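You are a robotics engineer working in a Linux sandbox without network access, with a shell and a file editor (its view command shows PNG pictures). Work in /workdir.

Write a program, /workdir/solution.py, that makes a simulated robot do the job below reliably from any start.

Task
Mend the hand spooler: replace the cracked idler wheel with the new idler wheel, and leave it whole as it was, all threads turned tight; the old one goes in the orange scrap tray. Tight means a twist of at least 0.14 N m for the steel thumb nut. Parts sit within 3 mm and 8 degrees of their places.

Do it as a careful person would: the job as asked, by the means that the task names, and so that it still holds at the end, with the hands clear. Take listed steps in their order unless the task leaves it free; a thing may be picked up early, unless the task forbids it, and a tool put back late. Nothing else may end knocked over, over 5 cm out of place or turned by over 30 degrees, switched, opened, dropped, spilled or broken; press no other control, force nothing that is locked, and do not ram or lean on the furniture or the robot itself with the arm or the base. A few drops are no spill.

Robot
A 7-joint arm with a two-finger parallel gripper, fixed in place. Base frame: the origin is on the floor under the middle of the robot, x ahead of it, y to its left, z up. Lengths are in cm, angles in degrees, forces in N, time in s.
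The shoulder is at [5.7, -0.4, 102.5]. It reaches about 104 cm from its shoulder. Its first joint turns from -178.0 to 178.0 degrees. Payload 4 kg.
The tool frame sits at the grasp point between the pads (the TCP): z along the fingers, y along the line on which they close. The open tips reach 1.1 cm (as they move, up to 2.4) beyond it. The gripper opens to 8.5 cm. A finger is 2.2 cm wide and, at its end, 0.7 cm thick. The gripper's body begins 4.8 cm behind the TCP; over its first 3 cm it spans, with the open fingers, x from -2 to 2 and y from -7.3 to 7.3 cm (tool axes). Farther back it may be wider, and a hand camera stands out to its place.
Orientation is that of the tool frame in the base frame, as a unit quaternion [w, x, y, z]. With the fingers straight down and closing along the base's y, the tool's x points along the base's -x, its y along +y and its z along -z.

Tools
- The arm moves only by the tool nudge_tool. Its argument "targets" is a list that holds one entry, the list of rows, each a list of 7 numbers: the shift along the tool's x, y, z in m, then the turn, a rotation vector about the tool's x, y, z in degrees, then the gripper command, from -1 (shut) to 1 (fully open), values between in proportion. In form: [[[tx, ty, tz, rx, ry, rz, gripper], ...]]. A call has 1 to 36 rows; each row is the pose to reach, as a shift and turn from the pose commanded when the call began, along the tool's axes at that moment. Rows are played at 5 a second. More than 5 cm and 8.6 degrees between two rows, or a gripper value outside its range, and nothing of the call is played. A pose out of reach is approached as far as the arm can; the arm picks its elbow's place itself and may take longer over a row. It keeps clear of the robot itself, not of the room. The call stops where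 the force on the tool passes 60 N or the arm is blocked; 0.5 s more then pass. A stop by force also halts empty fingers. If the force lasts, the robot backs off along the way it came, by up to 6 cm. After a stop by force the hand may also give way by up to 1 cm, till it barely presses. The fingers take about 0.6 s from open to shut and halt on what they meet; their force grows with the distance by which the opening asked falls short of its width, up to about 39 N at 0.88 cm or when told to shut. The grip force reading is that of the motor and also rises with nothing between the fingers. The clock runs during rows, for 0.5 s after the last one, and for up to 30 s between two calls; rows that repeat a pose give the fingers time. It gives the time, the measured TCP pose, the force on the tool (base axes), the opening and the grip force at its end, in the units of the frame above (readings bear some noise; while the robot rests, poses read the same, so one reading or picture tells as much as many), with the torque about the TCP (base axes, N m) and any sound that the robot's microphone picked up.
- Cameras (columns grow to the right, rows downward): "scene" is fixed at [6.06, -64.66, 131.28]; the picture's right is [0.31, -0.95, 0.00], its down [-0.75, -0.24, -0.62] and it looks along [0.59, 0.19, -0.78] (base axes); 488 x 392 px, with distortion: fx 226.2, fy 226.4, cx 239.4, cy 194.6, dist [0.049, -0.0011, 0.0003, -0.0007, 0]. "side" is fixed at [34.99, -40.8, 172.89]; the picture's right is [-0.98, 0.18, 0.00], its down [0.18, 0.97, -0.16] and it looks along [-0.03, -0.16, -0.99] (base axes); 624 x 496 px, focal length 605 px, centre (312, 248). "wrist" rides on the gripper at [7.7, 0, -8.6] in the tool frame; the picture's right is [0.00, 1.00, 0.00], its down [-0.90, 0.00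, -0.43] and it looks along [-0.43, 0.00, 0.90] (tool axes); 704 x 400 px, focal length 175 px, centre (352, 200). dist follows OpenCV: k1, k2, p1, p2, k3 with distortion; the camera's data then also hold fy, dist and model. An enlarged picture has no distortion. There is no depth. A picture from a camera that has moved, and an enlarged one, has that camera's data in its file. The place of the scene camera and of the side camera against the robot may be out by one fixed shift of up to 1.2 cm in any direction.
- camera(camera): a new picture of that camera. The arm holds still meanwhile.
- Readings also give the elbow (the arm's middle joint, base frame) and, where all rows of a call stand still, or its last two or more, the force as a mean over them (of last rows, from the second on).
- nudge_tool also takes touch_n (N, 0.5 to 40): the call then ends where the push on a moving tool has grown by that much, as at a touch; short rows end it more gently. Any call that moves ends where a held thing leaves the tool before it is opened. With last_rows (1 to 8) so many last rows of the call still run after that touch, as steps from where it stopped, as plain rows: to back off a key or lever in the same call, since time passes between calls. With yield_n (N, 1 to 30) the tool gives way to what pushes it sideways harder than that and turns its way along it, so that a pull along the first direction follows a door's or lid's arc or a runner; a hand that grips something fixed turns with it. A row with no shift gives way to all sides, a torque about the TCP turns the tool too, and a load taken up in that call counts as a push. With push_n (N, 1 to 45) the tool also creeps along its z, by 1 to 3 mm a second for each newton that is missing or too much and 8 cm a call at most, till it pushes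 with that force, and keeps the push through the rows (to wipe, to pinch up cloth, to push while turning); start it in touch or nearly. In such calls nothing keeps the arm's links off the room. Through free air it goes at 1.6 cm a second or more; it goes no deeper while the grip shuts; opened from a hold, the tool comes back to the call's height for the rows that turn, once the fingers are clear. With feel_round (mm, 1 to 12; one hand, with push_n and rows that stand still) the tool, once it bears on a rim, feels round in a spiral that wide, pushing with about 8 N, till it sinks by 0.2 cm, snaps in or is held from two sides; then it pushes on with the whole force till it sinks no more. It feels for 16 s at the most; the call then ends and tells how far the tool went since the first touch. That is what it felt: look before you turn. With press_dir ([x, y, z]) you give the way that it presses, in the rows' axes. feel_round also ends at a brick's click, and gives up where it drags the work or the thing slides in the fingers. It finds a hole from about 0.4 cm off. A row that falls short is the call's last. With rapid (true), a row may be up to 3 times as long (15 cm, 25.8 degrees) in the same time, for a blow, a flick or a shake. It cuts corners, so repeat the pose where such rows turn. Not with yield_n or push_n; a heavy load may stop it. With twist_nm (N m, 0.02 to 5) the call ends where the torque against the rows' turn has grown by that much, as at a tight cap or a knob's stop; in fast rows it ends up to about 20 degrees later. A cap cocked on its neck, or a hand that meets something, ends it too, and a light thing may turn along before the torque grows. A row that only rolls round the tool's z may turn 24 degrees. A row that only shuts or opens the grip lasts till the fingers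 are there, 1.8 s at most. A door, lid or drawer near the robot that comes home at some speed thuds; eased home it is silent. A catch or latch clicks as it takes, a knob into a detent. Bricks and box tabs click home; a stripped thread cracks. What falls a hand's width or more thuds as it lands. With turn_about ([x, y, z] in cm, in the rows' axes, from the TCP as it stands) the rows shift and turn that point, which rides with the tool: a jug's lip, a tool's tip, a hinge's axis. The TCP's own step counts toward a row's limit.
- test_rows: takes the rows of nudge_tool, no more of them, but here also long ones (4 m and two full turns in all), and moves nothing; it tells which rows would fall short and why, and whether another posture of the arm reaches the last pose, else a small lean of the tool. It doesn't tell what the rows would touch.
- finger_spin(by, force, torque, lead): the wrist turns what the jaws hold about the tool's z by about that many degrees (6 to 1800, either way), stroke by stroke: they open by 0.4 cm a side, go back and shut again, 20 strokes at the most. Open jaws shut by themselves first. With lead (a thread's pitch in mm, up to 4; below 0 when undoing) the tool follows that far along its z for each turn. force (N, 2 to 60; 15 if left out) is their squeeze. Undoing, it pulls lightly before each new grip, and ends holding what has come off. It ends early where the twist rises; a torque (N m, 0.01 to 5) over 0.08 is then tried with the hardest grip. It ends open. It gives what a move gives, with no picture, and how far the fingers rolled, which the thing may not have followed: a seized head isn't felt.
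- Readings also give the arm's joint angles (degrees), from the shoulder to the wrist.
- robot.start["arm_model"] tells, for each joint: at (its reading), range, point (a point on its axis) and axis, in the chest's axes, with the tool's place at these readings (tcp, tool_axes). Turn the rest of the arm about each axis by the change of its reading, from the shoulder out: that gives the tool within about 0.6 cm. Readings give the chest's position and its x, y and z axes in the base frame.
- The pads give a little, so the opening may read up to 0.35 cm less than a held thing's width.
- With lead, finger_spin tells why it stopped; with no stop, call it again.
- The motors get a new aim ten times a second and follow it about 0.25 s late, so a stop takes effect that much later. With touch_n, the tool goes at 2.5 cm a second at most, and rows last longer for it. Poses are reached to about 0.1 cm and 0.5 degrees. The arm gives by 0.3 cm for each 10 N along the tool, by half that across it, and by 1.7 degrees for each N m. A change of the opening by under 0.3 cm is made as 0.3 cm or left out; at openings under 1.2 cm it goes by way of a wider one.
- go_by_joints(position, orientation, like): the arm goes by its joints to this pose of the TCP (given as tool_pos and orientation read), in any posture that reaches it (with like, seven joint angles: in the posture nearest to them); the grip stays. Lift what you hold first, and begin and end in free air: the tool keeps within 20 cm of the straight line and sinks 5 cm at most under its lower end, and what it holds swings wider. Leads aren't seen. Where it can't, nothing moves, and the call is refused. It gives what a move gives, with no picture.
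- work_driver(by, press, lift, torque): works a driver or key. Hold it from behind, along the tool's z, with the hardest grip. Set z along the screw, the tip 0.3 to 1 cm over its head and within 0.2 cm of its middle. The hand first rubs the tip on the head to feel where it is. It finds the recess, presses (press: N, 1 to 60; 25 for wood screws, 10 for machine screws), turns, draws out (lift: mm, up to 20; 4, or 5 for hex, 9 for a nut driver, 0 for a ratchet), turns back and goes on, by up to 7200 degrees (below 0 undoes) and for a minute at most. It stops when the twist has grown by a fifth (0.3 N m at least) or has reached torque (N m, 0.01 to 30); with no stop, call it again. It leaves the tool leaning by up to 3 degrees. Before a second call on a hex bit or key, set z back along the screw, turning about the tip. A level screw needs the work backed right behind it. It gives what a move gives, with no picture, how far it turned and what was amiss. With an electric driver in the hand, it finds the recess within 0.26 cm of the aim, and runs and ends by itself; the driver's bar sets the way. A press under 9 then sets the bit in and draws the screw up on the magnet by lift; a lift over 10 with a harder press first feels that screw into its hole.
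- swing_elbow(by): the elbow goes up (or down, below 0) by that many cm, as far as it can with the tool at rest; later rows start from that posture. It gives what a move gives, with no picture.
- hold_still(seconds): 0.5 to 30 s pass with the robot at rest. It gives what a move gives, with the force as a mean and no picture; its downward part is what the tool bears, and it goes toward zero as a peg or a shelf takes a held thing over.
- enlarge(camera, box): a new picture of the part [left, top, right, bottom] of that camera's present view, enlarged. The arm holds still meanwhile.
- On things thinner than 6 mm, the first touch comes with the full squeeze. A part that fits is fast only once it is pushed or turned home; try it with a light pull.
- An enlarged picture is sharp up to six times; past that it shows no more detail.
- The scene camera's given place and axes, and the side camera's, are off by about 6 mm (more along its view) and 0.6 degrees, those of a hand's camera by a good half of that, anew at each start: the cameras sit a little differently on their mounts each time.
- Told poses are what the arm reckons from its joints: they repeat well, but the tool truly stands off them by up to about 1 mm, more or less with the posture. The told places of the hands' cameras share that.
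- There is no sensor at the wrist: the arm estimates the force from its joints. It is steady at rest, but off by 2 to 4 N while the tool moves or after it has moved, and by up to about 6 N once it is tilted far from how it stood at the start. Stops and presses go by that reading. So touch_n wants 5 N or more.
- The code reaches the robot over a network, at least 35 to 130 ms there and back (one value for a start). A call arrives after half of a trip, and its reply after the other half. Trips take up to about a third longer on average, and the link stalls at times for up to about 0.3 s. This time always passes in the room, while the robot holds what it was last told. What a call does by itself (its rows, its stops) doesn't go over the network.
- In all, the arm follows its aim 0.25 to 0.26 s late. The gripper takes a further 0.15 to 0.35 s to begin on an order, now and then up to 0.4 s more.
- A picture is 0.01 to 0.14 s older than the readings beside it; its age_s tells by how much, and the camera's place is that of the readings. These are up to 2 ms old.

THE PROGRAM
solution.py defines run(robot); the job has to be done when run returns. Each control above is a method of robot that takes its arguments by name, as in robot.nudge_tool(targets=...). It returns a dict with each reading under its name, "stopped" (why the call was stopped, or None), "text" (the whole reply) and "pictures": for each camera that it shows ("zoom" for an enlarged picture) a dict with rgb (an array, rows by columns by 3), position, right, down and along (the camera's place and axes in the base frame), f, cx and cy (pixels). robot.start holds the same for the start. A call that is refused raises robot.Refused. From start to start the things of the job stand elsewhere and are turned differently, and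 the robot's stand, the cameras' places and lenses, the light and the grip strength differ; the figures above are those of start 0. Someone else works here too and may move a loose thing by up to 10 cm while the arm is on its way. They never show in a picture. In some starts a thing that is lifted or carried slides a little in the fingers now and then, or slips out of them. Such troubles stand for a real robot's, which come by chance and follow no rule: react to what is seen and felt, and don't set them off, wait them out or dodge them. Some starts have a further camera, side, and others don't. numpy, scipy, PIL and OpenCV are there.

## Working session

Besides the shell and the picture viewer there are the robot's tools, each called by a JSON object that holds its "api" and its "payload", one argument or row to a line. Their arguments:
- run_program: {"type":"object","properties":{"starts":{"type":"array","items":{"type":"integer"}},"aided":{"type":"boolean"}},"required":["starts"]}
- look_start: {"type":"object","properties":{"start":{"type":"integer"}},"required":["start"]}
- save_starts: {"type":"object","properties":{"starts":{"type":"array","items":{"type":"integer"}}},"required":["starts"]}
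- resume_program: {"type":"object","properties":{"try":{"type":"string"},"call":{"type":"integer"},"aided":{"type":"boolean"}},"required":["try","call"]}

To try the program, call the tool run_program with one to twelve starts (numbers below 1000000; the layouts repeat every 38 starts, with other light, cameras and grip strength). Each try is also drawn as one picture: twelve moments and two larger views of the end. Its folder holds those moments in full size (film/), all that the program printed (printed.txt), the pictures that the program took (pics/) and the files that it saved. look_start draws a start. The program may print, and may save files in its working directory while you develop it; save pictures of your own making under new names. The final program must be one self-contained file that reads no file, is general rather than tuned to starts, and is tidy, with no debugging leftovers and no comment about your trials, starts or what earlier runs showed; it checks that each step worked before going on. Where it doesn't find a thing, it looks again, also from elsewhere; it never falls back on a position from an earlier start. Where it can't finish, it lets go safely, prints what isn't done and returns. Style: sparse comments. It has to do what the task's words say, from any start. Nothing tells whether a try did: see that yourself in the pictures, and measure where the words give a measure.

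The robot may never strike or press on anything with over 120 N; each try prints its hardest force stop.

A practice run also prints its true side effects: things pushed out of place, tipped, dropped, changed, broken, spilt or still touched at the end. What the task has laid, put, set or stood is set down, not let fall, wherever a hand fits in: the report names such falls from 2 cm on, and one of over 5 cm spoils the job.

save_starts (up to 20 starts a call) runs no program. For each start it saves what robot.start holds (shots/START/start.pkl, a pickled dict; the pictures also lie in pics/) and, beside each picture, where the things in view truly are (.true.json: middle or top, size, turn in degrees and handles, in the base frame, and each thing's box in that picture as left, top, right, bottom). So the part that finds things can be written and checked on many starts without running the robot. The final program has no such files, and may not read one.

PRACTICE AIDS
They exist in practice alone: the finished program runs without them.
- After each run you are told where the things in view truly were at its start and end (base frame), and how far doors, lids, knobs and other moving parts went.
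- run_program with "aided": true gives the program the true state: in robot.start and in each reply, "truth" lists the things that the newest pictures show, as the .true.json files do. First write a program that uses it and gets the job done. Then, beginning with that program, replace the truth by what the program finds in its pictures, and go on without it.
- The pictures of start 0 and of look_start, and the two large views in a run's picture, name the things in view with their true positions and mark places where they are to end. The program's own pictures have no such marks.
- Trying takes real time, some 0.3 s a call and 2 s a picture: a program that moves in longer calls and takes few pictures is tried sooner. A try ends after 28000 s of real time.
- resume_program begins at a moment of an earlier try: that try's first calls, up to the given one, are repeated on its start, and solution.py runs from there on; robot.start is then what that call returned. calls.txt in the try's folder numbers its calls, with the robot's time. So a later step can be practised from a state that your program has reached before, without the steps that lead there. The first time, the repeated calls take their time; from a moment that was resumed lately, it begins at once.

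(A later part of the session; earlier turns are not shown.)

{"api": "run_program", "payload": {
  "starts": [124,125,126,127,128,129,130,131,132,133,134,135],
  "aided": false
}}

```text
start 124: the program ran to its end; ended at 628 s after 205 calls; force stops 0; side effects: none; picture: runs/029_start124/film.png
truly, at the start (base frame, cm): hand spooler middle [38.1, -27.6, 76.4], turned -129.0 degrees; new idler wheel middle [28.6, -42.4, 74.6], turned -168.0 degrees; steel thumb nut middle [37.0, -29.0, 78.9], turned -129.0 degrees; cracked idler wheel middle [37.0, -29.0, 77.4], turned -129.0 degrees; tray top [55.6, -13.2, 74.4], turned -135.0 degrees; crank wheel middle [41.0, -24.0, 77.4], turned to 0.0 degrees (shut 0.0, open 360.0); bobbin pulley middle [34.8, -31.7, 77.5], turned to 0.0 degrees (shut 0.0, open 360.0); hand spooler leaflet middle [56.6, -47.1, 87.3], turned -131.0 degrees; orange scrap tray middle [55.6, -13.2, 75.0], turned -135.0 degrees
truly, at the end (base frame, cm): hand spooler middle [38.1, -27.6, 76.4], turned -129.0 degrees; new idler wheel middle [36.9, -28.9, 77.4], turned -97.0 degrees; steel thumb nut middle [36.9, -29.0, 78.9], turned -98.0 degrees; cracked idler wheel middle [55.8, -13.2, 75.0], turned -45.0 degrees; tray top [55.7, -13.2, 74.4], turned -135.0 degrees; bobbin pulley middle [34.8, -31.7, 77.5], turned to 0.0 degrees (shut 0.0, open 360.0); crank wheel middle [41.0, -24.0, 77.4], turned to -0.0 degrees (shut 0.0, open 360.0); hand spooler leaflet middle [56.6, -47.1, 87.3], turned -131.0 degrees; orange scrap tray middle [55.7, -13.2, 75.0], turned -135.0 degrees; lace roof middle [17.8, -58.1, 77.3], turned -45.0 degrees; lace spire middle [7.6, -48.6, 78.9], turned -135.0 degrees
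truly, parts that move: crank wheel turns from 0 (shut) to 360 (open) degrees: 0 at the start, 0 to 0 on the way, -0 at the end; bobbin pulley turns from 0 (shut) to 360 (open) degrees: 0 at the start, 0 to 0 on the way, 0 at the end
The spooler is mended.

start 125: the program ran to its end; ended at 649 s after 192 calls; force stops 0; side effects: none; picture: runs/029_start125/film.png
truly, at the start (base frame, cm): hand spooler middle [36.9, -48.3, 76.4], turned -162.0 degrees; new idler wheel middle [18.5, -50.0, 74.6], turned 18.0 degrees; steel thumb nut middle [35.2, -48.9, 78.9], turned -162.0 degrees; cracked idler wheel middle [35.2, -48.9, 77.4], turned -162.0 degrees; tray top [31.0, -63.6, 74.4], turned -158.0 degrees; crank wheel middle [41.3, -46.9, 77.4], turned to 0.0 degrees (shut 0.0, open 360.0); bobbin pulley middle [31.9, -50.0, 77.5], turned to 0.0 degrees (shut 0.0, open 360.0)
truly, at the end (base frame, cm): hand spooler middle [36.9, -48.3, 76.4], turned -162.0 degrees; new idler wheel middle [35.1, -48.8, 77.4], turned -81.0 degrees; steel thumb nut middle [35.2, -48.8, 78.9], turned -110.0 degrees; cracked idler wheel middle [30.8, -63.7, 75.0], turned 127.0 degrees; tray top [31.0, -63.6, 74.4], turned -158.0 degrees; bobbin pulley middle [31.9, -49.9, 77.5], turned to -0.0 degrees (shut 0.0, open 360.0); crank wheel middle [41.3, -46.9, 77.4], turned to 0.0 degrees (shut 0.0, open 360.0); orange scrap tray middle [31.0, -63.6, 75.0], turned -158.0 degrees; hand spooler leaflet middle [29.5, -86.0, 87.3], turned -169.0 degrees
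truly, parts that move: crank wheel turns from 0 (shut) to 360 (open) degrees: 0 at the start, 0 to 0 on the way, 0 at the end; bobbin pulley turns from 0 (shut) to 360 (open) degrees: 0 at the start, 0 to 0 on the way, -0 at the end
The spooler is mended.

start 126: the program ran to its end; ended at 663 s after 189 calls; force stops 0; side effects: none; picture: runs/029_start126/film.png
truly, at the start (base frame, cm): hand spooler middle [20.9, -63.7, 76.4], turned -152.0 degrees; new idler wheel middle [13.8, -47.0, 74.6], turned 72.0 degrees; steel thumb nut middle [19.3, -64.6, 78.9], turned -152.0 degrees; cracked idler wheel middle [19.3, -64.6, 77.4], turned -152.0 degrees; tray top [45.0, -58.7, 74.4], turned 180.0 degrees; orange scrap tray middle [45.0, -58.7, 75.0], turned 180.0 degrees
truly, at the end (base frame, cm): hand spooler middle [20.9, -63.7, 76.4], turned -152.0 degrees; new idler wheel middle [19.4, -64.6, 77.4], turned 0.0 degrees; steel thumb nut middle [19.3, -64.6, 78.9], turned -143.0 degrees; cracked idler wheel middle [45.0, -58.7, 75.0], turned -76.0 degrees; tray top [45.0, -58.7, 74.4], turned -180.0 degrees; bobbin pulley middle [16.3, -66.2, 77.5], turned to 0.0 degrees (shut 0.0, open 360.0); crank wheel middle [25.0, -61.6, 77.4], turned to -0.0 degrees (shut 0.0, open 360.0); hand spooler leaflet middle [35.6, -89.6, 87.3], turned -177.0 degrees; orange scrap tray middle [45.0, -58.7, 75.0], turned -180.0 degrees; lace roof middle [-13.5, -63.7, 77.3], turned -90.0 degrees; lace spire middle [-14.0, -49.7, 78.9], turned 180.0 degrees
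truly, parts that move: crank wheel turns from 0 (shut) to 360 (open) degrees: 0 at the start, 0 to 0 on the way, -0 at the end; bobbin pulley turns from 0 (shut) to 360 (open) degrees: 0 at the start, 0 to 0 on the way, 0 at the end
The spooler is mended.

start 127: the program ran to its end; ended at 640 s after 189 calls; force stops 0; side effects: none; picture: runs/029_start127/film.png
truly, at the start (base frame, cm): hand spooler middle [43.6, -34.2, 76.4], turned 179.0 degrees; new idler wheel middle [33.7, -52.6, 74.6], turned 8.0 degrees; steel thumb nut middle [41.8, -34.1, 78.9], turned 179.0 degrees; cracked idler wheel middle [41.8, -34.1, 77.4], turned 179.0 degrees; tray top [62.7, -20.3, 74.4], turned -135.0 degrees; lace spire middle [14.6, -55.7, 78.9], turned -135.0 degrees; lace fence middle [4.2, -62.2, 76.8], turned -135.0 degrees; bobbin pulley middle [38.3, -34.0, 77.5], turned to 0.0 degrees (shut 0.0, open 360.0); lace roof middle [24.9, -65.2, 77.3], turned -45.0 degrees; lace fence middle [6.8, -64.8, 76.8], turned -135.0 degrees; lace fence middle [9.5, -67.5, 76.8], turned -135.0 degrees; tall lace wall middle [15.0, -73.0, 81.1], turned -135.0 degrees; lace fence middle [12.2, -70.2, 76.8], turned -135.0 degrees; tall lace wall middle [17.7, -75.7, 81.1], turned -135.0 degrees; narrow panel holder middle [13.6, -71.6, 74.9], turned -135.0 degrees; tall lace wall middle [20.4, -78.4, 81.1], turned -135.0 degrees
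truly, at the end (base frame, cm): hand spooler middle [43.6, -34.1, 76.4], turned 179.0 degrees; new idler wheel middle [41.8, -34.1, 77.4], turned -103.0 degrees; steel thumb nut middle [41.8, -34.0, 78.9], turned -61.0 degrees; cracked idler wheel middle [62.8, -20.4, 75.0], turned -44.0 degrees; tray top [62.7, -20.3, 74.4], turned -135.0 degrees; bobbin pulley middle [38.3, -34.0, 77.5], turned to 0.0 degrees (shut 0.0, open 360.0); crank wheel middle [48.2, -34.2, 77.4], turned to -0.0 degrees (shut 0.0, open 360.0); hand spooler leaflet middle [60.8, -54.1, 87.3], turned -126.0 degrees; orange scrap tray middle [62.7, -20.3, 75.0], turned -135.0 degrees; lace spire middle [14.6, -55.7, 78.9], turned -135.0 degrees; lace roof middle [24.9, -65.2, 77.3], turned -45.0 degrees
truly, parts that move: bobbin pulley turns from 0 (shut) to 360 (open) degrees: 0 at the start, 0 to 0 on the way, 0 at the end; crank wheel turns from 0 (shut) to 360 (open) degrees: 0 at the start, 0 to 0 on the way, -0 at the end
The spooler is mended.

start 128: the program ran to its end; ended at 716 s after 234 calls; force stops 0; side effects: none; picture: runs/029_start128/film.png
truly, at the start (base frame, cm): hand spooler middle [43.6, -46.3, 76.4], turned -129.0 degrees; new idler wheel middle [24.4, -47.5, 74.6], turned -57.0 degrees; steel thumb nut middle [42.4, -47.7, 78.9], turned -129.0 degrees; cracked idler wheel middle [42.4, -47.7, 77.4], turned -129.0 degrees; tray top [57.3, -32.3, 74.4], turned 63.0 degrees; lace spire middle [18.2, -59.2, 78.9], turned -135.0 degrees; bobbin pulley middle [40.2, -50.4, 77.5], turned to 0.0 degrees (shut 0.0, open 360.0); lace fence middle [7.7, -65.7, 76.8], turned -135.0 degrees; lace fence middle [10.4, -68.4, 76.8], turned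 -135.0 degrees; crank wheel middle [46.5, -42.7, 77.4], turned to 0.0 degrees (shut 0.0, open 360.0); lace fence middle [13.1, -71.1, 76.8], turned -135.0 degrees; lace roof middle [28.4, -68.7, 77.3], turned -45.0 degrees; tall lace wall middle [18.5, -76.5, 81.1], turned -135.0 degrees
truly, at the end (base frame, cm): hand spooler middle [43.6, -46.3, 76.4], turned -129.0 degrees; new idler wheel middle [42.4, -47.7, 77.4], turned -138.0 degrees; steel thumb nut middle [42.4, -47.7, 78.9], turned 68.0 degrees; cracked idler wheel middle [57.3, -32.4, 75.0], turned 153.0 degrees; tray top [57.4, -32.4, 74.4], turned 62.0 degrees; bobbin pulley middle [40.2, -50.4, 77.5], turned to -0.0 degrees (shut 0.0, open 360.0); crank wheel middle [46.5, -42.7, 77.4], turned to -0.0 degrees (shut 0.0, open 360.0); hand spooler leaflet middle [60.5, -59.2, 87.3], turned -130.0 degrees; orange scrap tray middle [57.4, -32.4, 75.0], turned 62.0 degrees; lace roof middle [28.4, -68.7, 77.3], turned -45.0 degrees; lace spire middle [18.2, -59.2, 78.9], turned -135.0 degrees; tall lace wall middle [18.5, -76.5, 81.1], turned -135.0 degrees; tall lace wall middle [21.2, -79.2, 81.1], turned -135.0 degrees; lace fence middle [15.8, -73.8, 76.8], turned -135.0 degrees; lace fence middle [13.1, -71.1, 76.8], turned -135.0 degrees; tall lace wall middle [23.9, -81.9, 81.1], turned -135.0 degrees
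truly, parts that move: bobbin pulley turns from 0 (shut) to 360 (open) degrees: 0 at the start, 0 to 0 on the way, -0 at the end; crank wheel turns from 0 (shut) to 360 (open) degrees: 0 at the start, 0 to 0 on the way, -0 at the end
The spooler is mended.

start 129: the program ran to its end; ended at 675 s after 209 calls; force stops 0; side effects: none; picture: runs/029_start129/film.png
truly, at the start (base frame, cm): hand spooler middle [9.2, -53.0, 76.4], turned 179.0 degrees; new idler wheel middle [0.1, -67.7, 74.6], turned 179.0 degrees; steel thumb nut middle [7.4, -52.9, 78.9], turned 179.0 degrees; cracked idler wheel middle [7.4, -52.9, 77.4], turned 179.0 degrees; tray top [24.2, -64.9, 74.4], turned -92.0 degrees; lace fence middle [-26.0, -51.9, 76.8], turned -180.0 degrees; lace spire middle [-14.0, -54.7, 78.9], turned 180.0 degrees; lace fence middle [-26.0, -55.7, 76.8], turned -180.0 degrees; lace fence middle [-26.0, -59.5, 76.8], turned -180.0 degrees; bobbin pulley middle [3.9, -52.9, 77.5], turned to 0.0 degrees (shut 0.0, open 360.0); lace fence middle [-26.0, -63.3, 76.8], turned -180.0 degrees; tall lace wall middle [-26.0, -67.2, 81.1], turned -180.0 degrees
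truly, at the end (base frame, cm): hand spooler middle [9.2, -53.0, 76.4], turned 179.0 degrees; new idler wheel middle [7.3, -52.9, 77.4], turned 118.0 degrees; steel thumb nut middle [7.4, -52.9, 78.9], turned -1.0 degrees; cracked idler wheel middle [24.2, -64.9, 75.0], turned 174.0 degrees; tray top [24.2, -64.9, 74.4], turned -92.0 degrees; bobbin pulley middle [3.9, -52.9, 77.5], turned to 0.0 degrees (shut 0.0, open 360.0); crank wheel middle [13.8, -53.1, 77.4], turned to -0.0 degrees (shut 0.0, open 360.0); lace spire middle [-14.0, -54.7, 78.9], turned 180.0 degrees; orange scrap tray middle [24.2, -64.9, 75.0], turned -92.0 degrees; lace roof middle [-13.5, -68.7, 77.3], turned -90.0 degrees; lace fence middle [-26.0, -51.9, 76.8], turned -180.0 degrees; lace fence middle [-26.0, -55.7, 76.8], turned -180.0 degrees; lace fence middle [-26.0, -59.5, 76.8], turned -180.0 degrees; lace fence middle [-26.0, -63.3, 76.8], turned -180.0 degrees; tall lace wall middle [-26.0, -67.2, 81.1], turned -180.0 degrees; narrow panel holder middle [-26.0, -65.2, 74.9], turned 180.0 degrees
truly, parts that move: bobbin pulley turns from 0 (shut) to 360 (open) degrees: 0 at the start, 0 to 0 on the way, 0 at the end; crank wheel turns from 0 (shut) to 360 (open) degrees: 0 at the start, 0 to 0 on the way, -0 at the end
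The spooler is mended.

start 130: the program ran to its end; ended at 654 s after 189 calls; force stops 0; side effects: none; picture: runs/029_start130/film.png
truly, at the start (base frame, cm): hand spooler middle [19.9, -46.0, 76.4], turned 135.0 degrees; new idler wheel middle [4.1, -61.2, 74.6], turned 75.0 degrees; steel thumb nut middle [18.7, -44.7, 78.9], turned 135.0 degrees; cracked idler wheel middle [18.7, -44.7, 77.4], turned 135.0 degrees; tray top [45.0, -48.7, 74.4], turned 180.0 degrees; bobbin pulley middle [16.2, -42.3, 77.5], turned to 0.0 degrees (shut 0.0, open 360.0); lace spire middle [-14.0, -39.7, 78.9], turned 180.0 degrees; lace roof middle [-13.5, -53.7, 77.3], turned -90.0 degrees; crank wheel middle [23.2, -49.2, 77.4], turned to 0.0 degrees (shut 0.0, open 360.0); tall lace wall middle [-26.0, -52.2, 81.1], turned -180.0 degrees; tall lace wall middle [-26.0, -56.0, 81.1], turned -180.0 degrees; tall lace wall middle [-26.0, -59.8, 81.1], turned -180.0 degrees; lace fence middle [-26.0, -44.5, 76.8], turned -180.0 degrees; lace fence middle [-26.0, -48.3, 76.8], turned -180.0 degrees; lace fence middle [-26.0, -40.7, 76.8], turned -180.0 degrees; tall lace wall middle [-26.0, -63.6, 81.1], turned -180.0 degrees
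truly, at the end (base frame, cm): hand spooler middle [20.0, -46.0, 76.4], turned 135.0 degrees; new idler wheel middle [18.7, -44.7, 77.4], turned -50.0 degrees; steel thumb nut middle [18.7, -44.7, 78.9], turned -87.0 degrees; cracked idler wheel middle [45.1, -48.6, 75.0], turned 75.0 degrees; tray top [45.0, -48.7, 74.4], turned 180.0 degrees; bobbin pulley middle [16.2, -42.2, 77.5], turned to 0.0 degrees (shut 0.0, open 360.0); crank wheel middle [23.2, -49.2, 77.4], turned to -0.0 degrees (shut 0.0, open 360.0); orange scrap tray middle [45.0, -48.7, 75.0], turned 180.0 degrees; hand spooler leaflet middle [30.8, -76.1, 87.3], turned -171.0 degrees; lace spire middle [-14.0, -39.7, 78.9], turned 180.0 degrees; lace roof middle [-13.5, -53.7, 77.3], turned -90.0 degrees
truly, parts that move: bobbin pulley turns from 0 (shut) to 360 (open) degrees: 0 at the start, 0 to 0 on the way, 0 at the end; crank wheel turns from 0 (shut) to 360 (open) degrees: 0 at the start, 0 to 0 on the way, -0 at the end
The spooler is mended.

start 131: the program ran to its end; ended at 658 s after 191 calls; force stops 0; side effects: none; picture: runs/029_start131/film.png
truly, at the start (base frame, cm): hand spooler middle [24.1, -50.0, 76.4], turned -156.0 degrees; new idler wheel middle [29.4, -67.0, 74.6], turned -31.0 degrees; steel thumb nut middle [22.4, -50.8, 78.9], turned -156.0 degrees; cracked idler wheel middle [22.4, -50.8, 77.4], turned -156.0 degrees; tray top [45.0, -58.7, 74.4], turned 180.0 degrees; crank wheel middle [28.3, -48.2, 77.4], turned to 0.0 degrees (shut 0.0, open 360.0); bobbin pulley middle [19.3, -52.2, 77.5], turned to 0.0 degrees (shut 0.0, open 360.0); orange scrap tray middle [45.0, -58.7, 75.0], turned 180.0 degrees
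truly, at the end (base frame, cm): hand spooler middle [24.0, -50.0, 76.4], turned -156.0 degrees; new idler wheel middle [22.3, -50.7, 77.4], turned 92.0 degrees; steel thumb nut middle [22.3, -50.7, 78.9], turned 153.0 degrees; cracked idler wheel middle [45.1, -58.8, 75.0], turned -109.0 degrees; tray top [45.1, -58.7, 74.4], turned -180.0 degrees; bobbin pulley middle [19.1, -52.1, 77.5], turned to -0.0 degrees (shut 0.0, open 360.0); crank wheel middle [28.2, -48.2, 77.4], turned to 0.0 degrees (shut 0.0, open 360.0); orange scrap tray middle [45.1, -58.7, 75.0], turned -180.0 degrees; hand spooler leaflet middle [29.9, -87.3, 87.3], turned 163.0 degrees; lace spire middle [-14.0, -49.7, 78.9], turned 180.0 degrees; lace roof middle [-13.5, -63.7, 77.3], turned -90.0 degrees
truly, parts that move: crank wheel turns from 0 (shut) to 360 (open) degrees: 0 at the start, 0 to 0 on the way, 0 at the end; bobbin pulley turns from 0 (shut) to 360 (open) degrees: 0 at the start, 0 to 0 on the way, -0 at the end
The spooler is mended.

start 132: the program ran to its end; ended at 658 s after 196 calls; force stops 0; side effects: none; picture: runs/029_start132/film.png
truly, at the start (base frame, cm): hand spooler middle [27.6, -50.4, 76.4], turned 150.0 degrees; new idler wheel middle [4.1, -51.3, 74.6], turned -37.0 degrees; steel thumb nut middle [26.0, -49.5, 78.9], turned 150.0 degrees; cracked idler wheel middle [26.0, -49.5, 77.4], turned 150.0 degrees; tray top [45.0, -53.7, 74.4], turned 180.0 degrees; bobbin pulley middle [23.0, -47.7, 77.5], turned to 0.0 degrees (shut 0.0, open 360.0); lace spire middle [-14.0, -44.7, 78.9], turned 180.0 degrees; lace roof middle [-13.5, -58.7, 77.3], turned -90.0 degrees; crank wheel middle [31.6, -52.7, 77.4], turned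 to 0.0 degrees (shut 0.0, open 360.0); hand spooler leaflet middle [21.0, -74.9, 87.3], turned -173.0 degrees; narrow panel holder middle [-26.0, -55.2, 74.9], turned 180.0 degrees; tall lace wall middle [-26.0, -64.8, 81.1], turned -180.0 degrees; tall lace wall middle [-26.0, -68.6, 81.1], turned -180.0 degrees
truly, at the end (base frame, cm): hand spooler middle [27.6, -50.3, 76.4], turned 150.0 degrees; new idler wheel middle [26.1, -49.4, 77.4], turned -167.0 degrees; steel thumb nut middle [26.0, -49.4, 78.9], turned 175.0 degrees; cracked idler wheel middle [45.0, -53.7, 75.0], turned 90.0 degrees; tray top [45.0, -53.8, 74.4], turned 180.0 degrees; bobbin pulley middle [23.0, -47.7, 77.5], turned to 0.0 degrees (shut 0.0, open 360.0); crank wheel middle [31.6, -52.7, 77.4], turned to 0.0 degrees (shut 0.0, open 360.0); orange scrap tray middle [45.0, -53.8, 75.0], turned 180.0 degrees; hand spooler leaflet middle [21.0, -74.9, 87.3], turned -173.0 degrees; lace spire middle [-14.0, -44.7, 78.9], turned 180.0 degrees; lace roof middle [-13.5, -58.7, 77.3], turned -90.0 degrees
truly, parts that move: bobbin pulley turns from 0 (shut) to 360 (open) degrees: 0 at the start, 0 to 0 on the way, 0 at the end; crank wheel turns from 0 (shut) to 360 (open) degrees: 0 at the start, 0 to 0 on the way, 0 at the end
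The spooler is mended.

start 133: the program ran to its end; ended at 654 s after 188 calls; force stops 0; side effects: none; picture: runs/029_start133/film.png
truly, at the start (base frame, cm): hand spooler middle [27.3, -46.9, 76.4], turned 144.0 degrees; new idler wheel middle [8.9, -58.0, 74.6], turned 173.0 degrees; steel thumb nut middle [25.8, -45.9, 78.9], turned 144.0 degrees; cracked idler wheel middle [25.8, -45.9, 77.4], turned 144.0 degrees; tray top [45.0, -53.7, 74.4], turned -180.0 degrees; bobbin pulley middle [23.0, -43.8, 77.5], turned to 0.0 degrees (shut 0.0, open 360.0); crank wheel middle [31.0, -49.6, 77.4], turned to 0.0 degrees (shut 0.0, open 360.0); lace spire middle [-14.0, -44.7, 78.9], turned -180.0 degrees; lace roof middle [-13.5, -58.7, 77.3], turned -90.0 degrees; orange scrap tray middle [45.0, -53.7, 75.0], turned -180.0 degrees
truly, at the end (base frame, cm): hand spooler middle [27.3, -46.9, 76.4], turned 144.0 degrees; new idler wheel middle [25.8, -45.8, 77.4], turned 57.0 degrees; steel thumb nut middle [25.8, -45.8, 78.9], turned -84.0 degrees; cracked idler wheel middle [45.1, -53.7, 75.0], turned -90.0 degrees; tray top [45.0, -53.7, 74.4], turned -180.0 degrees; bobbin pulley middle [23.0, -43.8, 77.5], turned to 0.1 degrees (shut 0.0, open 360.0); crank wheel middle [31.0, -49.6, 77.4], turned to -0.0 degrees (shut 0.0, open 360.0); orange scrap tray middle [45.0, -53.7, 75.0], turned -180.0 degrees; hand spooler leaflet middle [29.3, -85.8, 87.3], turned 159.0 degrees; lace spire middle [-14.0, -44.7, 78.9], turned -180.0 degrees; lace roof middle [-13.5, -58.7, 77.3], turned -90.0 degrees
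truly, parts that move: bobbin pulley turns from 0 (shut) to 360 (open) degrees: 0 at the start, 0 to 0.1 on the way, 0.1 at the end; crank wheel turns from 0 (shut) to 360 (open) degrees: 0 at the start, 0 to 0 on the way, -0 at the end
The spooler is mended.

start 134: the program ran to its end; ended at 819 s after 296 calls; force stops 0; side effects: none; picture: runs/029_start134/film.png
truly, at the start (base frame, cm): hand spooler middle [54.8, -39.9, 76.4], turned -122.0 degrees; new idler wheel middle [31.2, -38.7, 74.6], turned -6.0 degrees; steel thumb nut middle [53.9, -41.4, 78.9], turned -122.0 degrees; cracked idler wheel middle [53.9, -41.4, 77.4], turned -122.0 degrees; tray top [43.0, -31.3, 74.4], turned 79.0 degrees; orange scrap tray middle [43.0, -31.3, 75.0], turned 79.0 degrees; lace spire middle [18.2, -52.1, 78.9], turned -135.0 degrees; bobbin pulley middle [52.1, -44.4, 77.5], turned to 0.0 degrees (shut 0.0, open 360.0); lace roof middle [28.4, -61.7, 77.3], turned -45.0 degrees; crank wheel middle [57.2, -36.0, 77.4], turned to 0.0 degrees (shut 0.0, open 360.0); lace fence middle [7.7, -58.6, 76.8], turned -135.0 degrees; lace fence middle [10.4, -61.3, 76.8], turned -135.0 degrees; tall lace wall middle [18.5, -69.5, 81.1], turned -135.0 degrees; lace fence middle [13.1, -64.0, 76.8], turned -135.0 degrees
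truly, at the end (base frame, cm): hand spooler middle [54.8, -39.9, 76.4], turned -122.0 degrees; new idler wheel middle [53.9, -41.4, 77.4], turned -99.0 degrees; steel thumb nut middle [53.9, -41.4, 78.9], turned -32.0 degrees; cracked idler wheel middle [43.0, -31.2, 75.0], turned 154.0 degrees; tray top [43.0, -31.3, 74.4], turned 79.0 degrees; bobbin pulley middle [52.1, -44.4, 77.5], turned to -0.0 degrees (shut 0.0, open 360.0); crank wheel middle [57.2, -36.0, 77.4], turned to -0.0 degrees (shut 0.0, open 360.0); hand spooler leaflet middle [65.4, -55.3, 87.3], turned -137.0 degrees; orange scrap tray middle [43.0, -31.3, 75.0], turned 79.0 degrees; lace roof middle [28.4, -61.7, 77.3], turned -45.0 degrees; lace spire middle [18.2, -52.1, 78.9], turned -135.0 degrees
truly, parts that move: bobbin pulley turns from 0 (shut) to 360 (open) degrees: 0 at the start, 0 to 0 on the way, -0 at the end; crank wheel turns from 0 (shut) to 360 (open) degrees: 0 at the start, 0 to 0 on the way, -0 at the end
The spooler is mended.

start 135: the program ran to its end; ended at 645 s after 189 calls; force stops 0; side effects: none; picture: runs/029_start135/film.png
truly, at the start (base frame, cm): hand spooler middle [43.9, -33.9, 76.4], turned -136.0 degrees; new idler wheel middle [29.4, -41.0, 74.6], turned -24.0 degrees; steel thumb nut middle [42.6, -35.2, 78.9], turned -136.0 degrees; cracked idler wheel middle [42.6, -35.2, 77.4], turned -136.0 degrees; tray top [55.6, -13.2, 74.4], turned -135.0 degrees; lace spire middle [7.6, -48.6, 78.9], turned -135.0 degrees; lace roof middle [17.8, -58.1, 77.3], turned -45.0 degrees; tall lace wall middle [7.9, -65.9, 81.1], turned -135.0 degrees; lace fence middle [-0.2, -57.8, 76.8], turned -135.0 degrees; lace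 fence middle [-2.9, -55.1, 76.8], turned -135.0 degrees; lace fence middle [2.5, -60.5, 76.8], turned -135.0 degrees; tall lace wall middle [10.6, -68.6, 81.1], turned -135.0 degrees; lace fence middle [5.2, -63.1, 76.8], turned -135.0 degrees; tall lace wall middle [13.3, -71.3, 81.1], turned -135.0 degrees; narrow panel holder middle [6.5, -64.5, 74.9], turned -135.0 degrees; tall lace wall middle [16.0, -74.0, 81.1], turned -135.0 degrees
truly, at the end (base frame, cm): hand spooler middle [43.9, -33.9, 76.4], turned -136.0 degrees; new idler wheel middle [42.6, -35.1, 77.4], turned 31.0 degrees; steel thumb nut middle [42.6, -35.2, 78.9], turned 113.0 degrees; cracked idler wheel middle [55.7, -13.4, 75.0], turned -45.0 degrees; tray top [55.6, -13.2, 74.4], turned -135.0 degrees; bobbin pulley middle [40.1, -37.6, 77.5], turned to 0.0 degrees (shut 0.0, open 360.0); crank wheel middle [47.2, -30.7, 77.4], turned to -0.0 degrees (shut 0.0, open 360.0); hand spooler leaflet middle [58.4, -46.6, 87.3], turned -141.0 degrees; orange scrap tray middle [55.6, -13.2, 75.0], turned -135.0 degrees; lace roof middle [17.8, -58.1, 77.3], turned -45.0 degrees; lace spire middle [7.6, -48.6, 78.9], turned -135.0 degrees
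truly, parts that move: bobbin pulley turns from 0 (shut) to 360 (open) degrees: 0 at the start, 0 to 0 on the way, 0 at the end; crank wheel turns from 0 (shut) to 360 (open) degrees: 0 at the start, 0 to 0 on the way, -0 at the end
The spooler is mended.
```

{"api": "run_program", "payload": {
  "starts": [136,137],
  "aided": false
}}

```text
start 136: the program ran to its end; ended at 695 s after 222 calls; force stops 0; side effects: none; picture: runs/030_start136/film.png
truly, at the start (base frame, cm): hand spooler middle [11.3, -62.6, 76.4], turned 176.0 degrees; new idler wheel middle [11.7, -45.0, 74.6], turned 87.0 degrees; steel thumb nut middle [9.5, -62.5, 78.9], turned 176.0 degrees; cracked idler wheel middle [9.5, -62.5, 77.4], turned 176.0 degrees; tray top [30.0, -58.7, 74.4], turned 180.0 degrees; bobbin pulley middle [6.0, -62.3, 77.5], turned to 0.0 degrees (shut 0.0, open 360.0); crank wheel middle [15.9, -63.0, 77.4], turned to 0.0 degrees (shut 0.0, open 360.0); orange scrap tray middle [30.0, -58.7, 75.0], turned 180.0 degrees; lace spire middle [-29.0, -49.7, 78.9], turned 180.0 degrees; lace roof middle [-28.5, -63.7, 77.3], turned -90.0 degrees
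truly, at the end (base frame, cm): hand spooler middle [11.3, -62.4, 76.4], turned 174.0 degrees; new idler wheel middle [9.5, -62.2, 77.4], turned -18.0 degrees; steel thumb nut middle [9.5, -62.2, 78.9], turned 170.0 degrees; cracked idler wheel middle [30.1, -58.8, 75.0], turned -105.0 degrees; tray top [30.0, -58.8, 74.4], turned -180.0 degrees; bobbin pulley middle [6.0, -61.8, 77.5], turned to 0.0 degrees (shut 0.0, open 360.0); crank wheel middle [15.9, -62.8, 77.4], turned to -0.0 degrees (shut 0.0, open 360.0); orange scrap tray middle [30.0, -58.8, 75.0], turned -180.0 degrees; hand spooler leaflet middle [7.3, -89.1, 87.3], turned -179.0 degrees; lace roof middle [-28.5, -63.7, 77.3], turned -90.0 degrees; lace spire middle [-29.0, -49.7, 78.9], turned 180.0 degrees
truly, parts that move: bobbin pulley turns from 0 (shut) to 360 (open) degrees: 0 at the start, 0 to 0 on the way, 0 at the end; crank wheel turns from 0 (shut) to 360 (open) degrees: 0 at the start, 0 to 0 on the way, -0 at the end
The spooler is mended.

start 137: the program ran to its end; ended at 672 s after 214 calls; force stops 0; side effects: none; picture: runs/030_start137/film.png
truly, at the start (base frame, cm): hand spooler middle [19.3, -57.0, 76.4], turned -149.0 degrees; new idler wheel middle [-1.2, -59.6, 74.6], turned -161.0 degrees; steel thumb nut middle [17.7, -57.9, 78.9], turned -149.0 degrees; cracked idler wheel middle [17.7, -57.9, 77.4], turned -149.0 degrees; tray top [45.0, -58.7, 74.4], turned -180.0 degrees; crank wheel middle [23.2, -54.6, 77.4], turned to 0.0 degrees (shut 0.0, open 360.0); bobbin pulley middle [14.7, -59.6, 77.5], turned to 0.0 degrees (shut 0.0, open 360.0); lace spire middle [-14.0, -49.7, 78.9], turned -180.0 degrees; lace roof middle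 [-13.5, -63.7, 77.3], turned -90.0 degrees; orange scrap tray middle [45.0, -58.7, 75.0], turned -180.0 degrees; hand spooler leaflet middle [27.8, -81.5, 87.3], turned 180.0 degrees
truly, at the end (base frame, cm): hand spooler middle [19.3, -57.0, 76.4], turned -149.0 degrees; new idler wheel middle [17.7, -57.9, 77.4], turned 95.0 degrees; steel thumb nut middle [17.7, -57.9, 78.9], turned 0.0 degrees; cracked idler wheel middle [45.1, -58.8, 75.0], turned -90.0 degrees; tray top [45.1, -58.7, 74.4], turned -180.0 degrees; bobbin pulley middle [14.8, -59.7, 77.5], turned to -0.0 degrees (shut 0.0, open 360.0); crank wheel middle [23.3, -54.6, 77.4], turned to -0.0 degrees (shut 0.0, open 360.0); hand spooler leaflet middle [27.8, -81.5, 87.3], turned 180.0 degrees; orange scrap tray middle [45.1, -58.7, 75.0], turned -180.0 degrees; lace roof middle [-13.5, -63.7, 77.3], turned -90.0 degrees; lace spire middle [-14.0, -49.7, 78.9], turned -180.0 degrees; tall lace wall middle [-26.0, -62.2, 81.1], turned -180.0 degrees
truly, parts that move: crank wheel turns from 0 (shut) to 360 (open) degrees: 0 at the start, 0 to 0 on the way, -0 at the end; bobbin pulley turns from 0 (shut) to 360 (open) degrees: 0 at the start, 0 to 0 on the way, -0 at the end
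The spooler is mended.
```

```bash
cd /workdir && cat sq.py && python3 sq.py 029_start133 029_start124 029_start128 029_start129 029_start134 029_start132; ls runs/029_start134 runs/029_start134/pics | head -120
```

```text
import sys,itertools
for r in sys.argv[1:]:
    L=[l.split() for l in open(f'runs/{r}/calls.txt') if l[0].isdigit()]
    s=''.join({'nudge_tool':'n','enlarge':'z','camera':'C','finger_spin':'S'}.get(l[3],'?') for l in L)
    print(r[-3:],''.join(k+(str(n) if (n:=len(list(g)))>1 else '') for k,g in itertools.groupby(s)))
133 nCz3nCn2znznznznznzn7z2nz2n3znSznSznSznSznSznSznSn4zn4zn2zCnz2n3zn8Cn2zn6zCnz2nzCn3zn4znz2n4zn2z2nz2Cn3zn4zn2z2n4znSznSznSzn3z2nz2n3znzn4z2n4z2n4zn2
124 n2Cz3nCn2znznznznznzn7z2nz2n3znSznSznSznSznSznSn3zn4zn2zCnz2n3zn8Cn2zn6zCnz2nzCn3zn2z2nz3nCz2nzCn4zn4znz2n4zn2z2nz2Cn3zn4znz3n4znSznSznSzn3z2nz2n3znzn4z2n4z2n4zn2
128 n2Cz3nCn2znznznznznzn7z2nz2n3znSznSznSznSznSznSznSn4zn4zn2zCnz2n3zn8Cn2zn6zCn2z2nzCn3zn4znz2n4zn2z2nz2Cn3zn6z2nz2nCz2nzCn16z2Cn3zn4zn4z3n4znSznSznSzn3z2nz2n3znzn4z2n4z2n4zn2
129 n2Cz3nCn2znznznznznzn7z2nz2n3znSznSznSznSznSznSznSn6z2nz2Cn3zn6zn4zn2zCnz2n3zn8Cn2zn7zCnz2nzCn3zn4znz2n4zn2z2nz2Cn3zn4zn2z3n4znSznSznSzn3z2nz2n3znzn4z2n4z2n4zn2
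134 nCz3nCn2znznznznznzn7z2nz2n3znSznSznSznSznSznSn5znzCn15z2Cn3zn9zn4zn2zCn2z2n3zn8Cn2zn6zCn2z2nzCn3zn4znz2n4zn2z2nz2Cn3zn4zn3z2nznCz2nzCn15zCn16z2Cn3zn4zn3z3n4znSznSznSzn3z2nz2n3znzn4z2n4z2n4z2n4z2n4zn2
132 nCz3nCn2znznznznznzn7z2nz2n3znSznSznSznSznSznSznSn3zn4zn2zCn2z2n3zn9Cn2zn6zCn2z2nzCn3zn4znz2n4zn2z2nz2Cn3zn4zn2z2n4znSznSznSzn3z2nz2n3znzn4z2n4z2n4z2n4zn2
runs/029_start134:
calls.txt
film
film.png
pics
printed.txt
solution.py

runs/029_start134/pics:
000_scene.json
000_scene.png
000_side.json
000_side.png
000_wrist.json
000_wrist.png
003_wrist.json
003_wrist.png
004_zoom.json
004_zoom.png
005_zoom.json
005_zoom.png
006_zoom.json
006_zoom.png
008_wrist.json
008_wrist.png
012_zoom.json
012_zoom.png
014_zoom.json
014_zoom.png
017_zoom.json
017_zoom.png
019_zoom.json
019_zoom.png
022_zoom.json
022_zoom.png
024_zoom.json
024_zoom.png
033_zoom.json
033_zoom.png
034_zoom.json
034_zoom.png
037_zoom.json
037_zoom.png
038_zoom.json
038_zoom.png
043_zoom.json
043_zoom.png
047_zoom.json
047_zoom.png
051_zoom.json
051_zoom.png
055_zoom.json
055_zoom.png
059_zoom.json
059_zoom.png
063_zoom.json
063_zoom.png
072_zoom.json
072_zoom.png
075_zoom.json
075_zoom.png
076_wrist.json
076_wrist.png
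093_zoom.json
093_zoom.png
094_zoom.json
094_zoom.png
096_wrist.json
096_wrist.png
100_zoom.json
100_zoom.png
111_zoom.json
111_zoom.png
116_zoom.json
116_zoom.png
119_zoom.json
119_zoom.png
120_wrist.json
120_wrist.png
124_zoom.json
124_zoom.png
125_zoom.json
125_zoom.png
129_zoom.json
129_zoom.png
139_wrist.json
139_wrist.png
142_zoom.json
142_zoom.png
149_zoom.json
149_zoom.png
150_wrist.json
150_wrist.png
154_zoom.json
154_zoom.png
155_zoom.json
155_zoom.png
157_zoom.json
157_zoom.png
158_wrist.json
158_wrist.png
162_zoom.json
162_zoom.png
167_zoom.json
167_zoom.png
169_zoom.json
169_zoom.png
170_zoom.json
170_zoom.png
176_zoom.json
176_zoom.png
179_zoom.json
179_zoom.png
180_zoom.json
180_zoom.png
182_zoom.json
182_zoom.png
183_zoom.json
183_zoom.png
184_wrist.json
```

View /workdir/runs/029_start134/film.png

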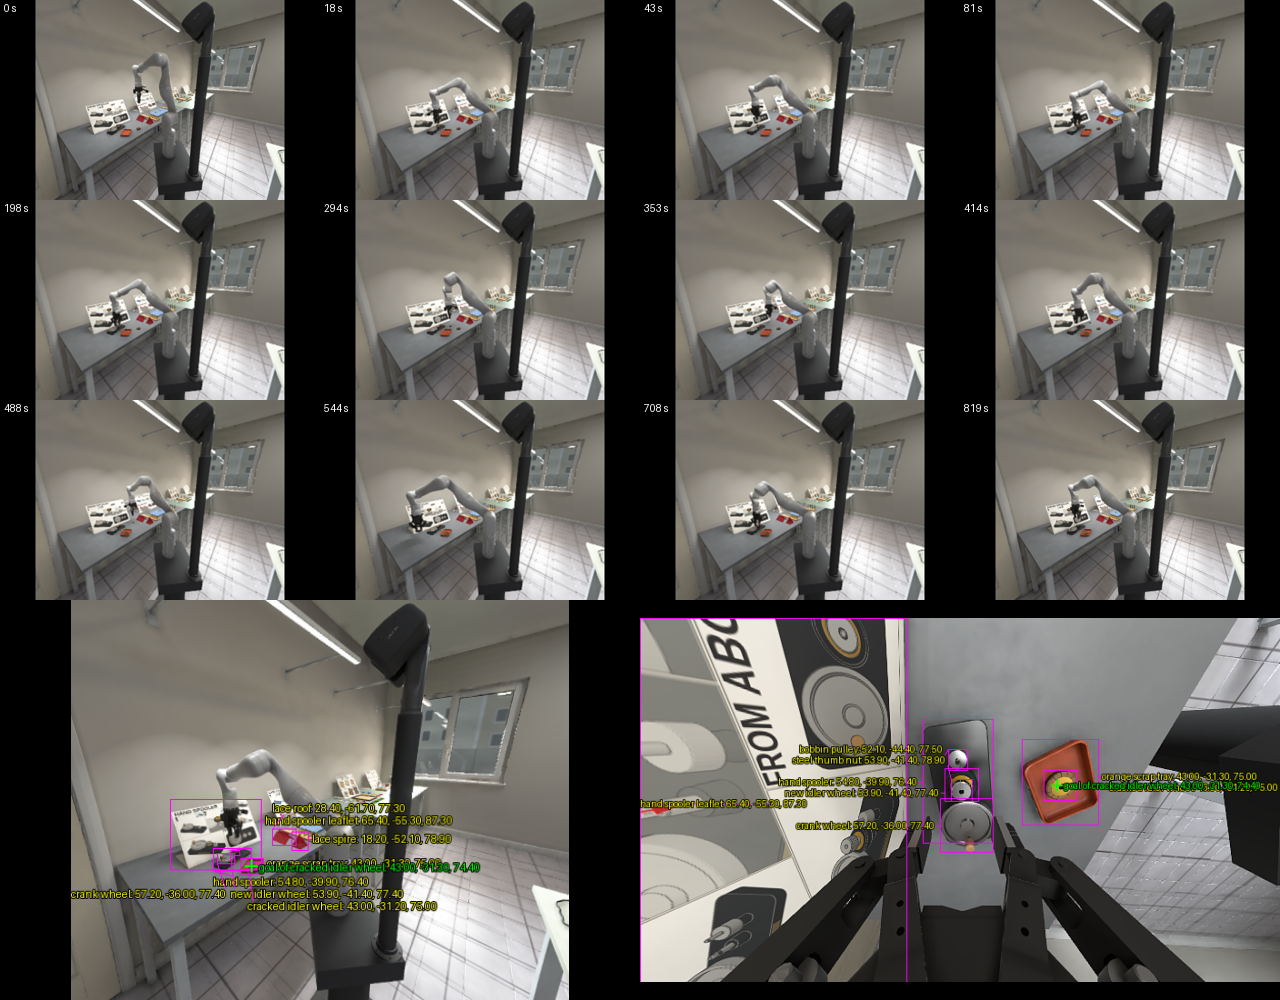

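```bash
cd /workdir && cat mont.py; head -8 runs/029_start134/calls.txt; python3 sq.py 030_start136 030_start137; for r in runs/027_* runs/028_* runs/029_* runs/030_*; do echo -n "$(basename $r) $(grep -c '^[0-9]' $r/calls.txt); "; done; echo; sed -n 60,115p runs/029_start134/calls.txt
```

```text
import pickle,sys,cv2,numpy as np
cam=sys.argv[1]; ss=[int(x) for x in sys.argv[3:]]
ims=[]
for s in ss:
    d=pickle.load(open(f'shots/{s}/start.pkl','rb'))
    if cam not in d['pictures']: im=np.zeros((400,500,3),np.uint8)
    else: im=d['pictures'][cam]['rgb'][:,:,::-1].copy()
    k=min(500/im.shape[1],400/im.shape[0]); im=cv2.resize(im,None,fx=k,fy=k,interpolation=cv2.INTER_AREA)
    c=np.zeros((400,500,3),np.uint8); c[:im.shape[0],:im.shape[1]]=im[:400,:500]
    cv2.putText(c,str(s),(5,25),0,0.9,(0,255,255),2); ims.append(c)
while len(ims)%4: ims.append(np.zeros_like(ims[0]))
cv2.imwrite(sys.argv[2],np.vstack([np.hstack(ims[i:i+4]) for i in range(0,len(ims),4)]))
1 5.9 s nudge_tool
2 5.9 s camera
3 6.2 s enlarge
4 6.4 s enlarge
5 6.7 s enlarge
6 8.8 s nudge_tool
7 8.9 s camera
8 10.2 s nudge_tool
136 nCz3nCn2znznznznznzn7z2nz2n3znSznSznSznSznSznSznSn4zn4zn2zCnz2n3zn7zCnz2n3zn8Cn2zn6zCnz2nzCn3zn4znz2n4zn2z2nz2Cn3zn2z2nznCz3nz2Cn3zn4znz2n4znSznSznSzn3z2nz2n3znzn4z2n4z2n4zn2
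137 nCz3nCn2znznznznznzn7z2nz2n3znSznSznSznSznSznSznSn4zn4zn2zCnz2n3zn8Cn2zn6zCnz2nzCn3zn4zn3z2nz3nCz2nzCn3zn4znz2n4zn2z2nz2Cn3zn4zn2z3n4znSznSznSzn3z2nz2n3znzn4z2n4z2n4zn2
027_start100 195; 027_start101 193; 027_start102 191; 027_start103 191; 027_start104 189; 027_start105 196; 027_start106 197; 027_start107 195; 027_start108 183; 027_start109 191; 027_start110 230; 027_start111 202; 028_start112 185; 028_start113 187; 028_start114 190; 028_start115 220; 028_start116 195; 028_start117 191; 028_start118 212; 028_start119 188; 028_start120 215; 028_start121 223; 028_start122 215; 028_start123 207; 029_start124 205; 029_start125 192; 029_start126 189; 029_start127 189; 029_start128 234; 029_start129 209; 029_start130 189; 029_start131 191; 029_start132 196; 029_start133 188; 029_start134 296; 029_start135 189; 030_start136 222; 030_start137 214; 
60 293.9 s nudge_tool
61 294.0 s enlarge
62 298.0 s camera
63 299.4 s nudge_tool
64 300.9 s nudge_tool
65 302.3 s nudge_tool
66 303.4 s nudge_tool
67 305.6 s nudge_tool
68 307.1 s nudge_tool
69 308.6 s nudge_tool
70 314.5 s nudge_tool
71 318.1 s nudge_tool
72 319.8 s nudge_tool
73 322.4 s nudge_tool
74 323.7 s nudge_tool
75 325.1 s nudge_tool
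76 326.4 s nudge_tool
77 328.2 s nudge_tool
78 328.2 s enlarge
79 331.8 s enlarge
80 332.0 s camera
81 333.1 s nudge_tool
82 334.1 s nudge_tool
83 335.6 s nudge_tool
84 335.7 s enlarge
85 336.9 s nudge_tool
86 338.3 s nudge_tool
87 340.0 s nudge_tool
88 341.6 s nudge_tool
89 342.9 s nudge_tool
90 348.7 s nudge_tool
91 353.0 s nudge_tool
92 354.4 s nudge_tool
93 355.8 s nudge_tool
94 355.8 s enlarge
95 357.3 s nudge_tool
96 360.0 s nudge_tool
97 361.3 s nudge_tool
98 362.7 s nudge_tool
99 362.7 s enlarge
100 364.4 s nudge_tool
101 366.3 s nudge_tool
102 366.4 s enlarge
103 366.7 s camera
104 372.5 s nudge_tool
105 373.8 s nudge_tool
106 373.9 s enlarge
107 374.0 s enlarge
108 377.6 s nudge_tool
109 378.9 s nudge_tool
110 380.2 s nudge_tool
111 380.3 s enlarge
112 381.6 s nudge_tool
113 383.1 s nudge_tool
114 385.2 s nudge_tool
115 387.5 s nudge_tool
```

```bash
cd /workdir && grep -n "^def \|^class \|    def " solution.py
```

```text
48:class Unfinished(Exception):
52:class Again(Exception):
56:class Slipped(Again):
57:    def __init__(self, part):
62:def wrap(angle):
66:def unit(angle):
70:def bearing(vector):
74:def apart(a, b):
78:def at_height(point, z):
82:def outside(points, middle, way, size):
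87:def turned(rotation):
91:def tilt_between(a, b):
97:def slant(normal):
101:def slanted(tilts, every):
105:def tool_axes(heading, lean=LEVEL):
110:def pose_for(held, place, heading):
120:class View:
121:    def __init__(self, picture, mount=np.zeros(6), grey=None):
129:    def correct(self, mount):
133:    def pixel(self, points):
137:    def hit(self, pixels, point, normal=UP):
142:    def tints(self, rgb):
146:    def grain(self, point):
149:    def sees(self, points, rows=1.0):
154:    def sample(self, points):
159:def plane_axes(normal):
163:def plane_grid(centre, half, step, normal=UP):
168:def spokes(normal, count=72):
173:def edge_field(view, grid):
182:def ring_score(field, radii, step):
192:def peaks(score, least, gap, most):
201:def rim_pixels(view, centre, normal, radius, window):
217:def misfit(view, rims, radii, centre, normal=UP):
222:def fit_face(view, centre, radii, normal=UP, tilts=False):
230:        def pose(x):
241:def find_face(view, guess, radii, half, lifts=(0,), normals=(UP,)):
263:def line_field(grey):
271:def nut_sketch(normal, toward, step):
285:def match_nut(view, guess, half, floors, normals):
305:def is_wheel(view, face, part):
312:def find_on_edge(view, part, guess, half):
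328:def find_tray(view, table, slack=4.0):
344:def spooler_spots(view, table, step=0.15):
353:        def around(score, distance):
362:def part_spots(view, part, centre, half):
370:def clutter(views, grid):
385:def fit_mount(sightings, top):
391:    def nut(x):
396:    def by_holes(x):
401:    def by_rims(x):
417:class Arm:
418:    def __init__(self, robot):
426:    def read(self, reply):
434:    def azimuth(self, position):
437:    def roll(self, position, heading=None):
442:    def overreach(self, position, axes):
445:    def least_lean(self, position):
452:    def holds(self, part):
455:    def play(self, rows, **options):
463:    def move(self, position, heading=None, lean=None, step=4.0, **options):
481:    def lower(self, position, lean=None, step=0.2, touch=6.0, early=0.5):
491:    def rise(self, z):
497:    def open(self, width):
501:    def shut(self):
505:    def take(self, part):
512:    def spin(self, **options):
518:    def look(self):
521:    def zoom(self, point, radius):
534:class Job:
535:    def __init__(self, robot):
543:    def look(self):
547:    def sweep(self, azimuth):
561:    def sight(self, part, guess, half=1.5, lifts=(-0.3, 0, 0.3), normals=(UP,)):
569:    def sight_lying(self, part, guess, half):
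590:    def sight_on_edge(self, part, guess, half):
595:    def may_lie(self, part, point):
602:    def crank(self):
605:    def sight_rims(self, guess, radii):
611:    def sight_spooler(self, view, table):
630:    def ground(self, points):
638:    def bears(self, point):
641:    def sight_tray(self, view):
646:    def sight_loose(self, view, part, near, half, misses=()):
652:    def survey(self):
669:    def search(self, sighted, near):
682:    def find(self, part):
696:    def locate_stud(self):
712:    def spooler_shift(self):
720:    def in_hand(self):
730:    def clutter(self, centre, half, step=0.25):
736:    def free_spots(self):
751:    def crowding(self, centre, half, part):
760:        def rate(floor, heading, lean):
772:    def best_heading(self, floor, part, headings=range(0, 360, 10)):
776:    def spooler_heading(self):
783:    def travel(self, position, heading=None, lean=None):
794:    def grasp(self, part, face, depth):
814:    def drag_clear(self, top):
825:    def stand_up(self, part, face):
830:        def turns(heading, lean):
850:    def lay(self, held, turn):
870:    def pick(self, part):
898:    def draw_off(self, by):
911:    def set_down(self, floor, heading):
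928:    def park(self):
935:    def fetch(self, part, heading):
937:        def squarely_held():
954:    def over_nut(self, heading=None):
963:    def reach_nut(self):
977:    def spin_off(self):
986:    def start_thread(self):
999:    def spin_home(self):
1013:    def wring(self):
1025:    def measure(self):
1056:    def take_nut_off(self):
1063:    def tray_heading(self):
1067:    def scrap_old_wheel(self):
1080:    def fit_new_wheel(self):
1098:    def put_nut_on(self):
1103:    def tighten(self):
1116:    def attempt(self, step, tries=14):
1126:    def withdraw(self):
1138:def run(robot):
```

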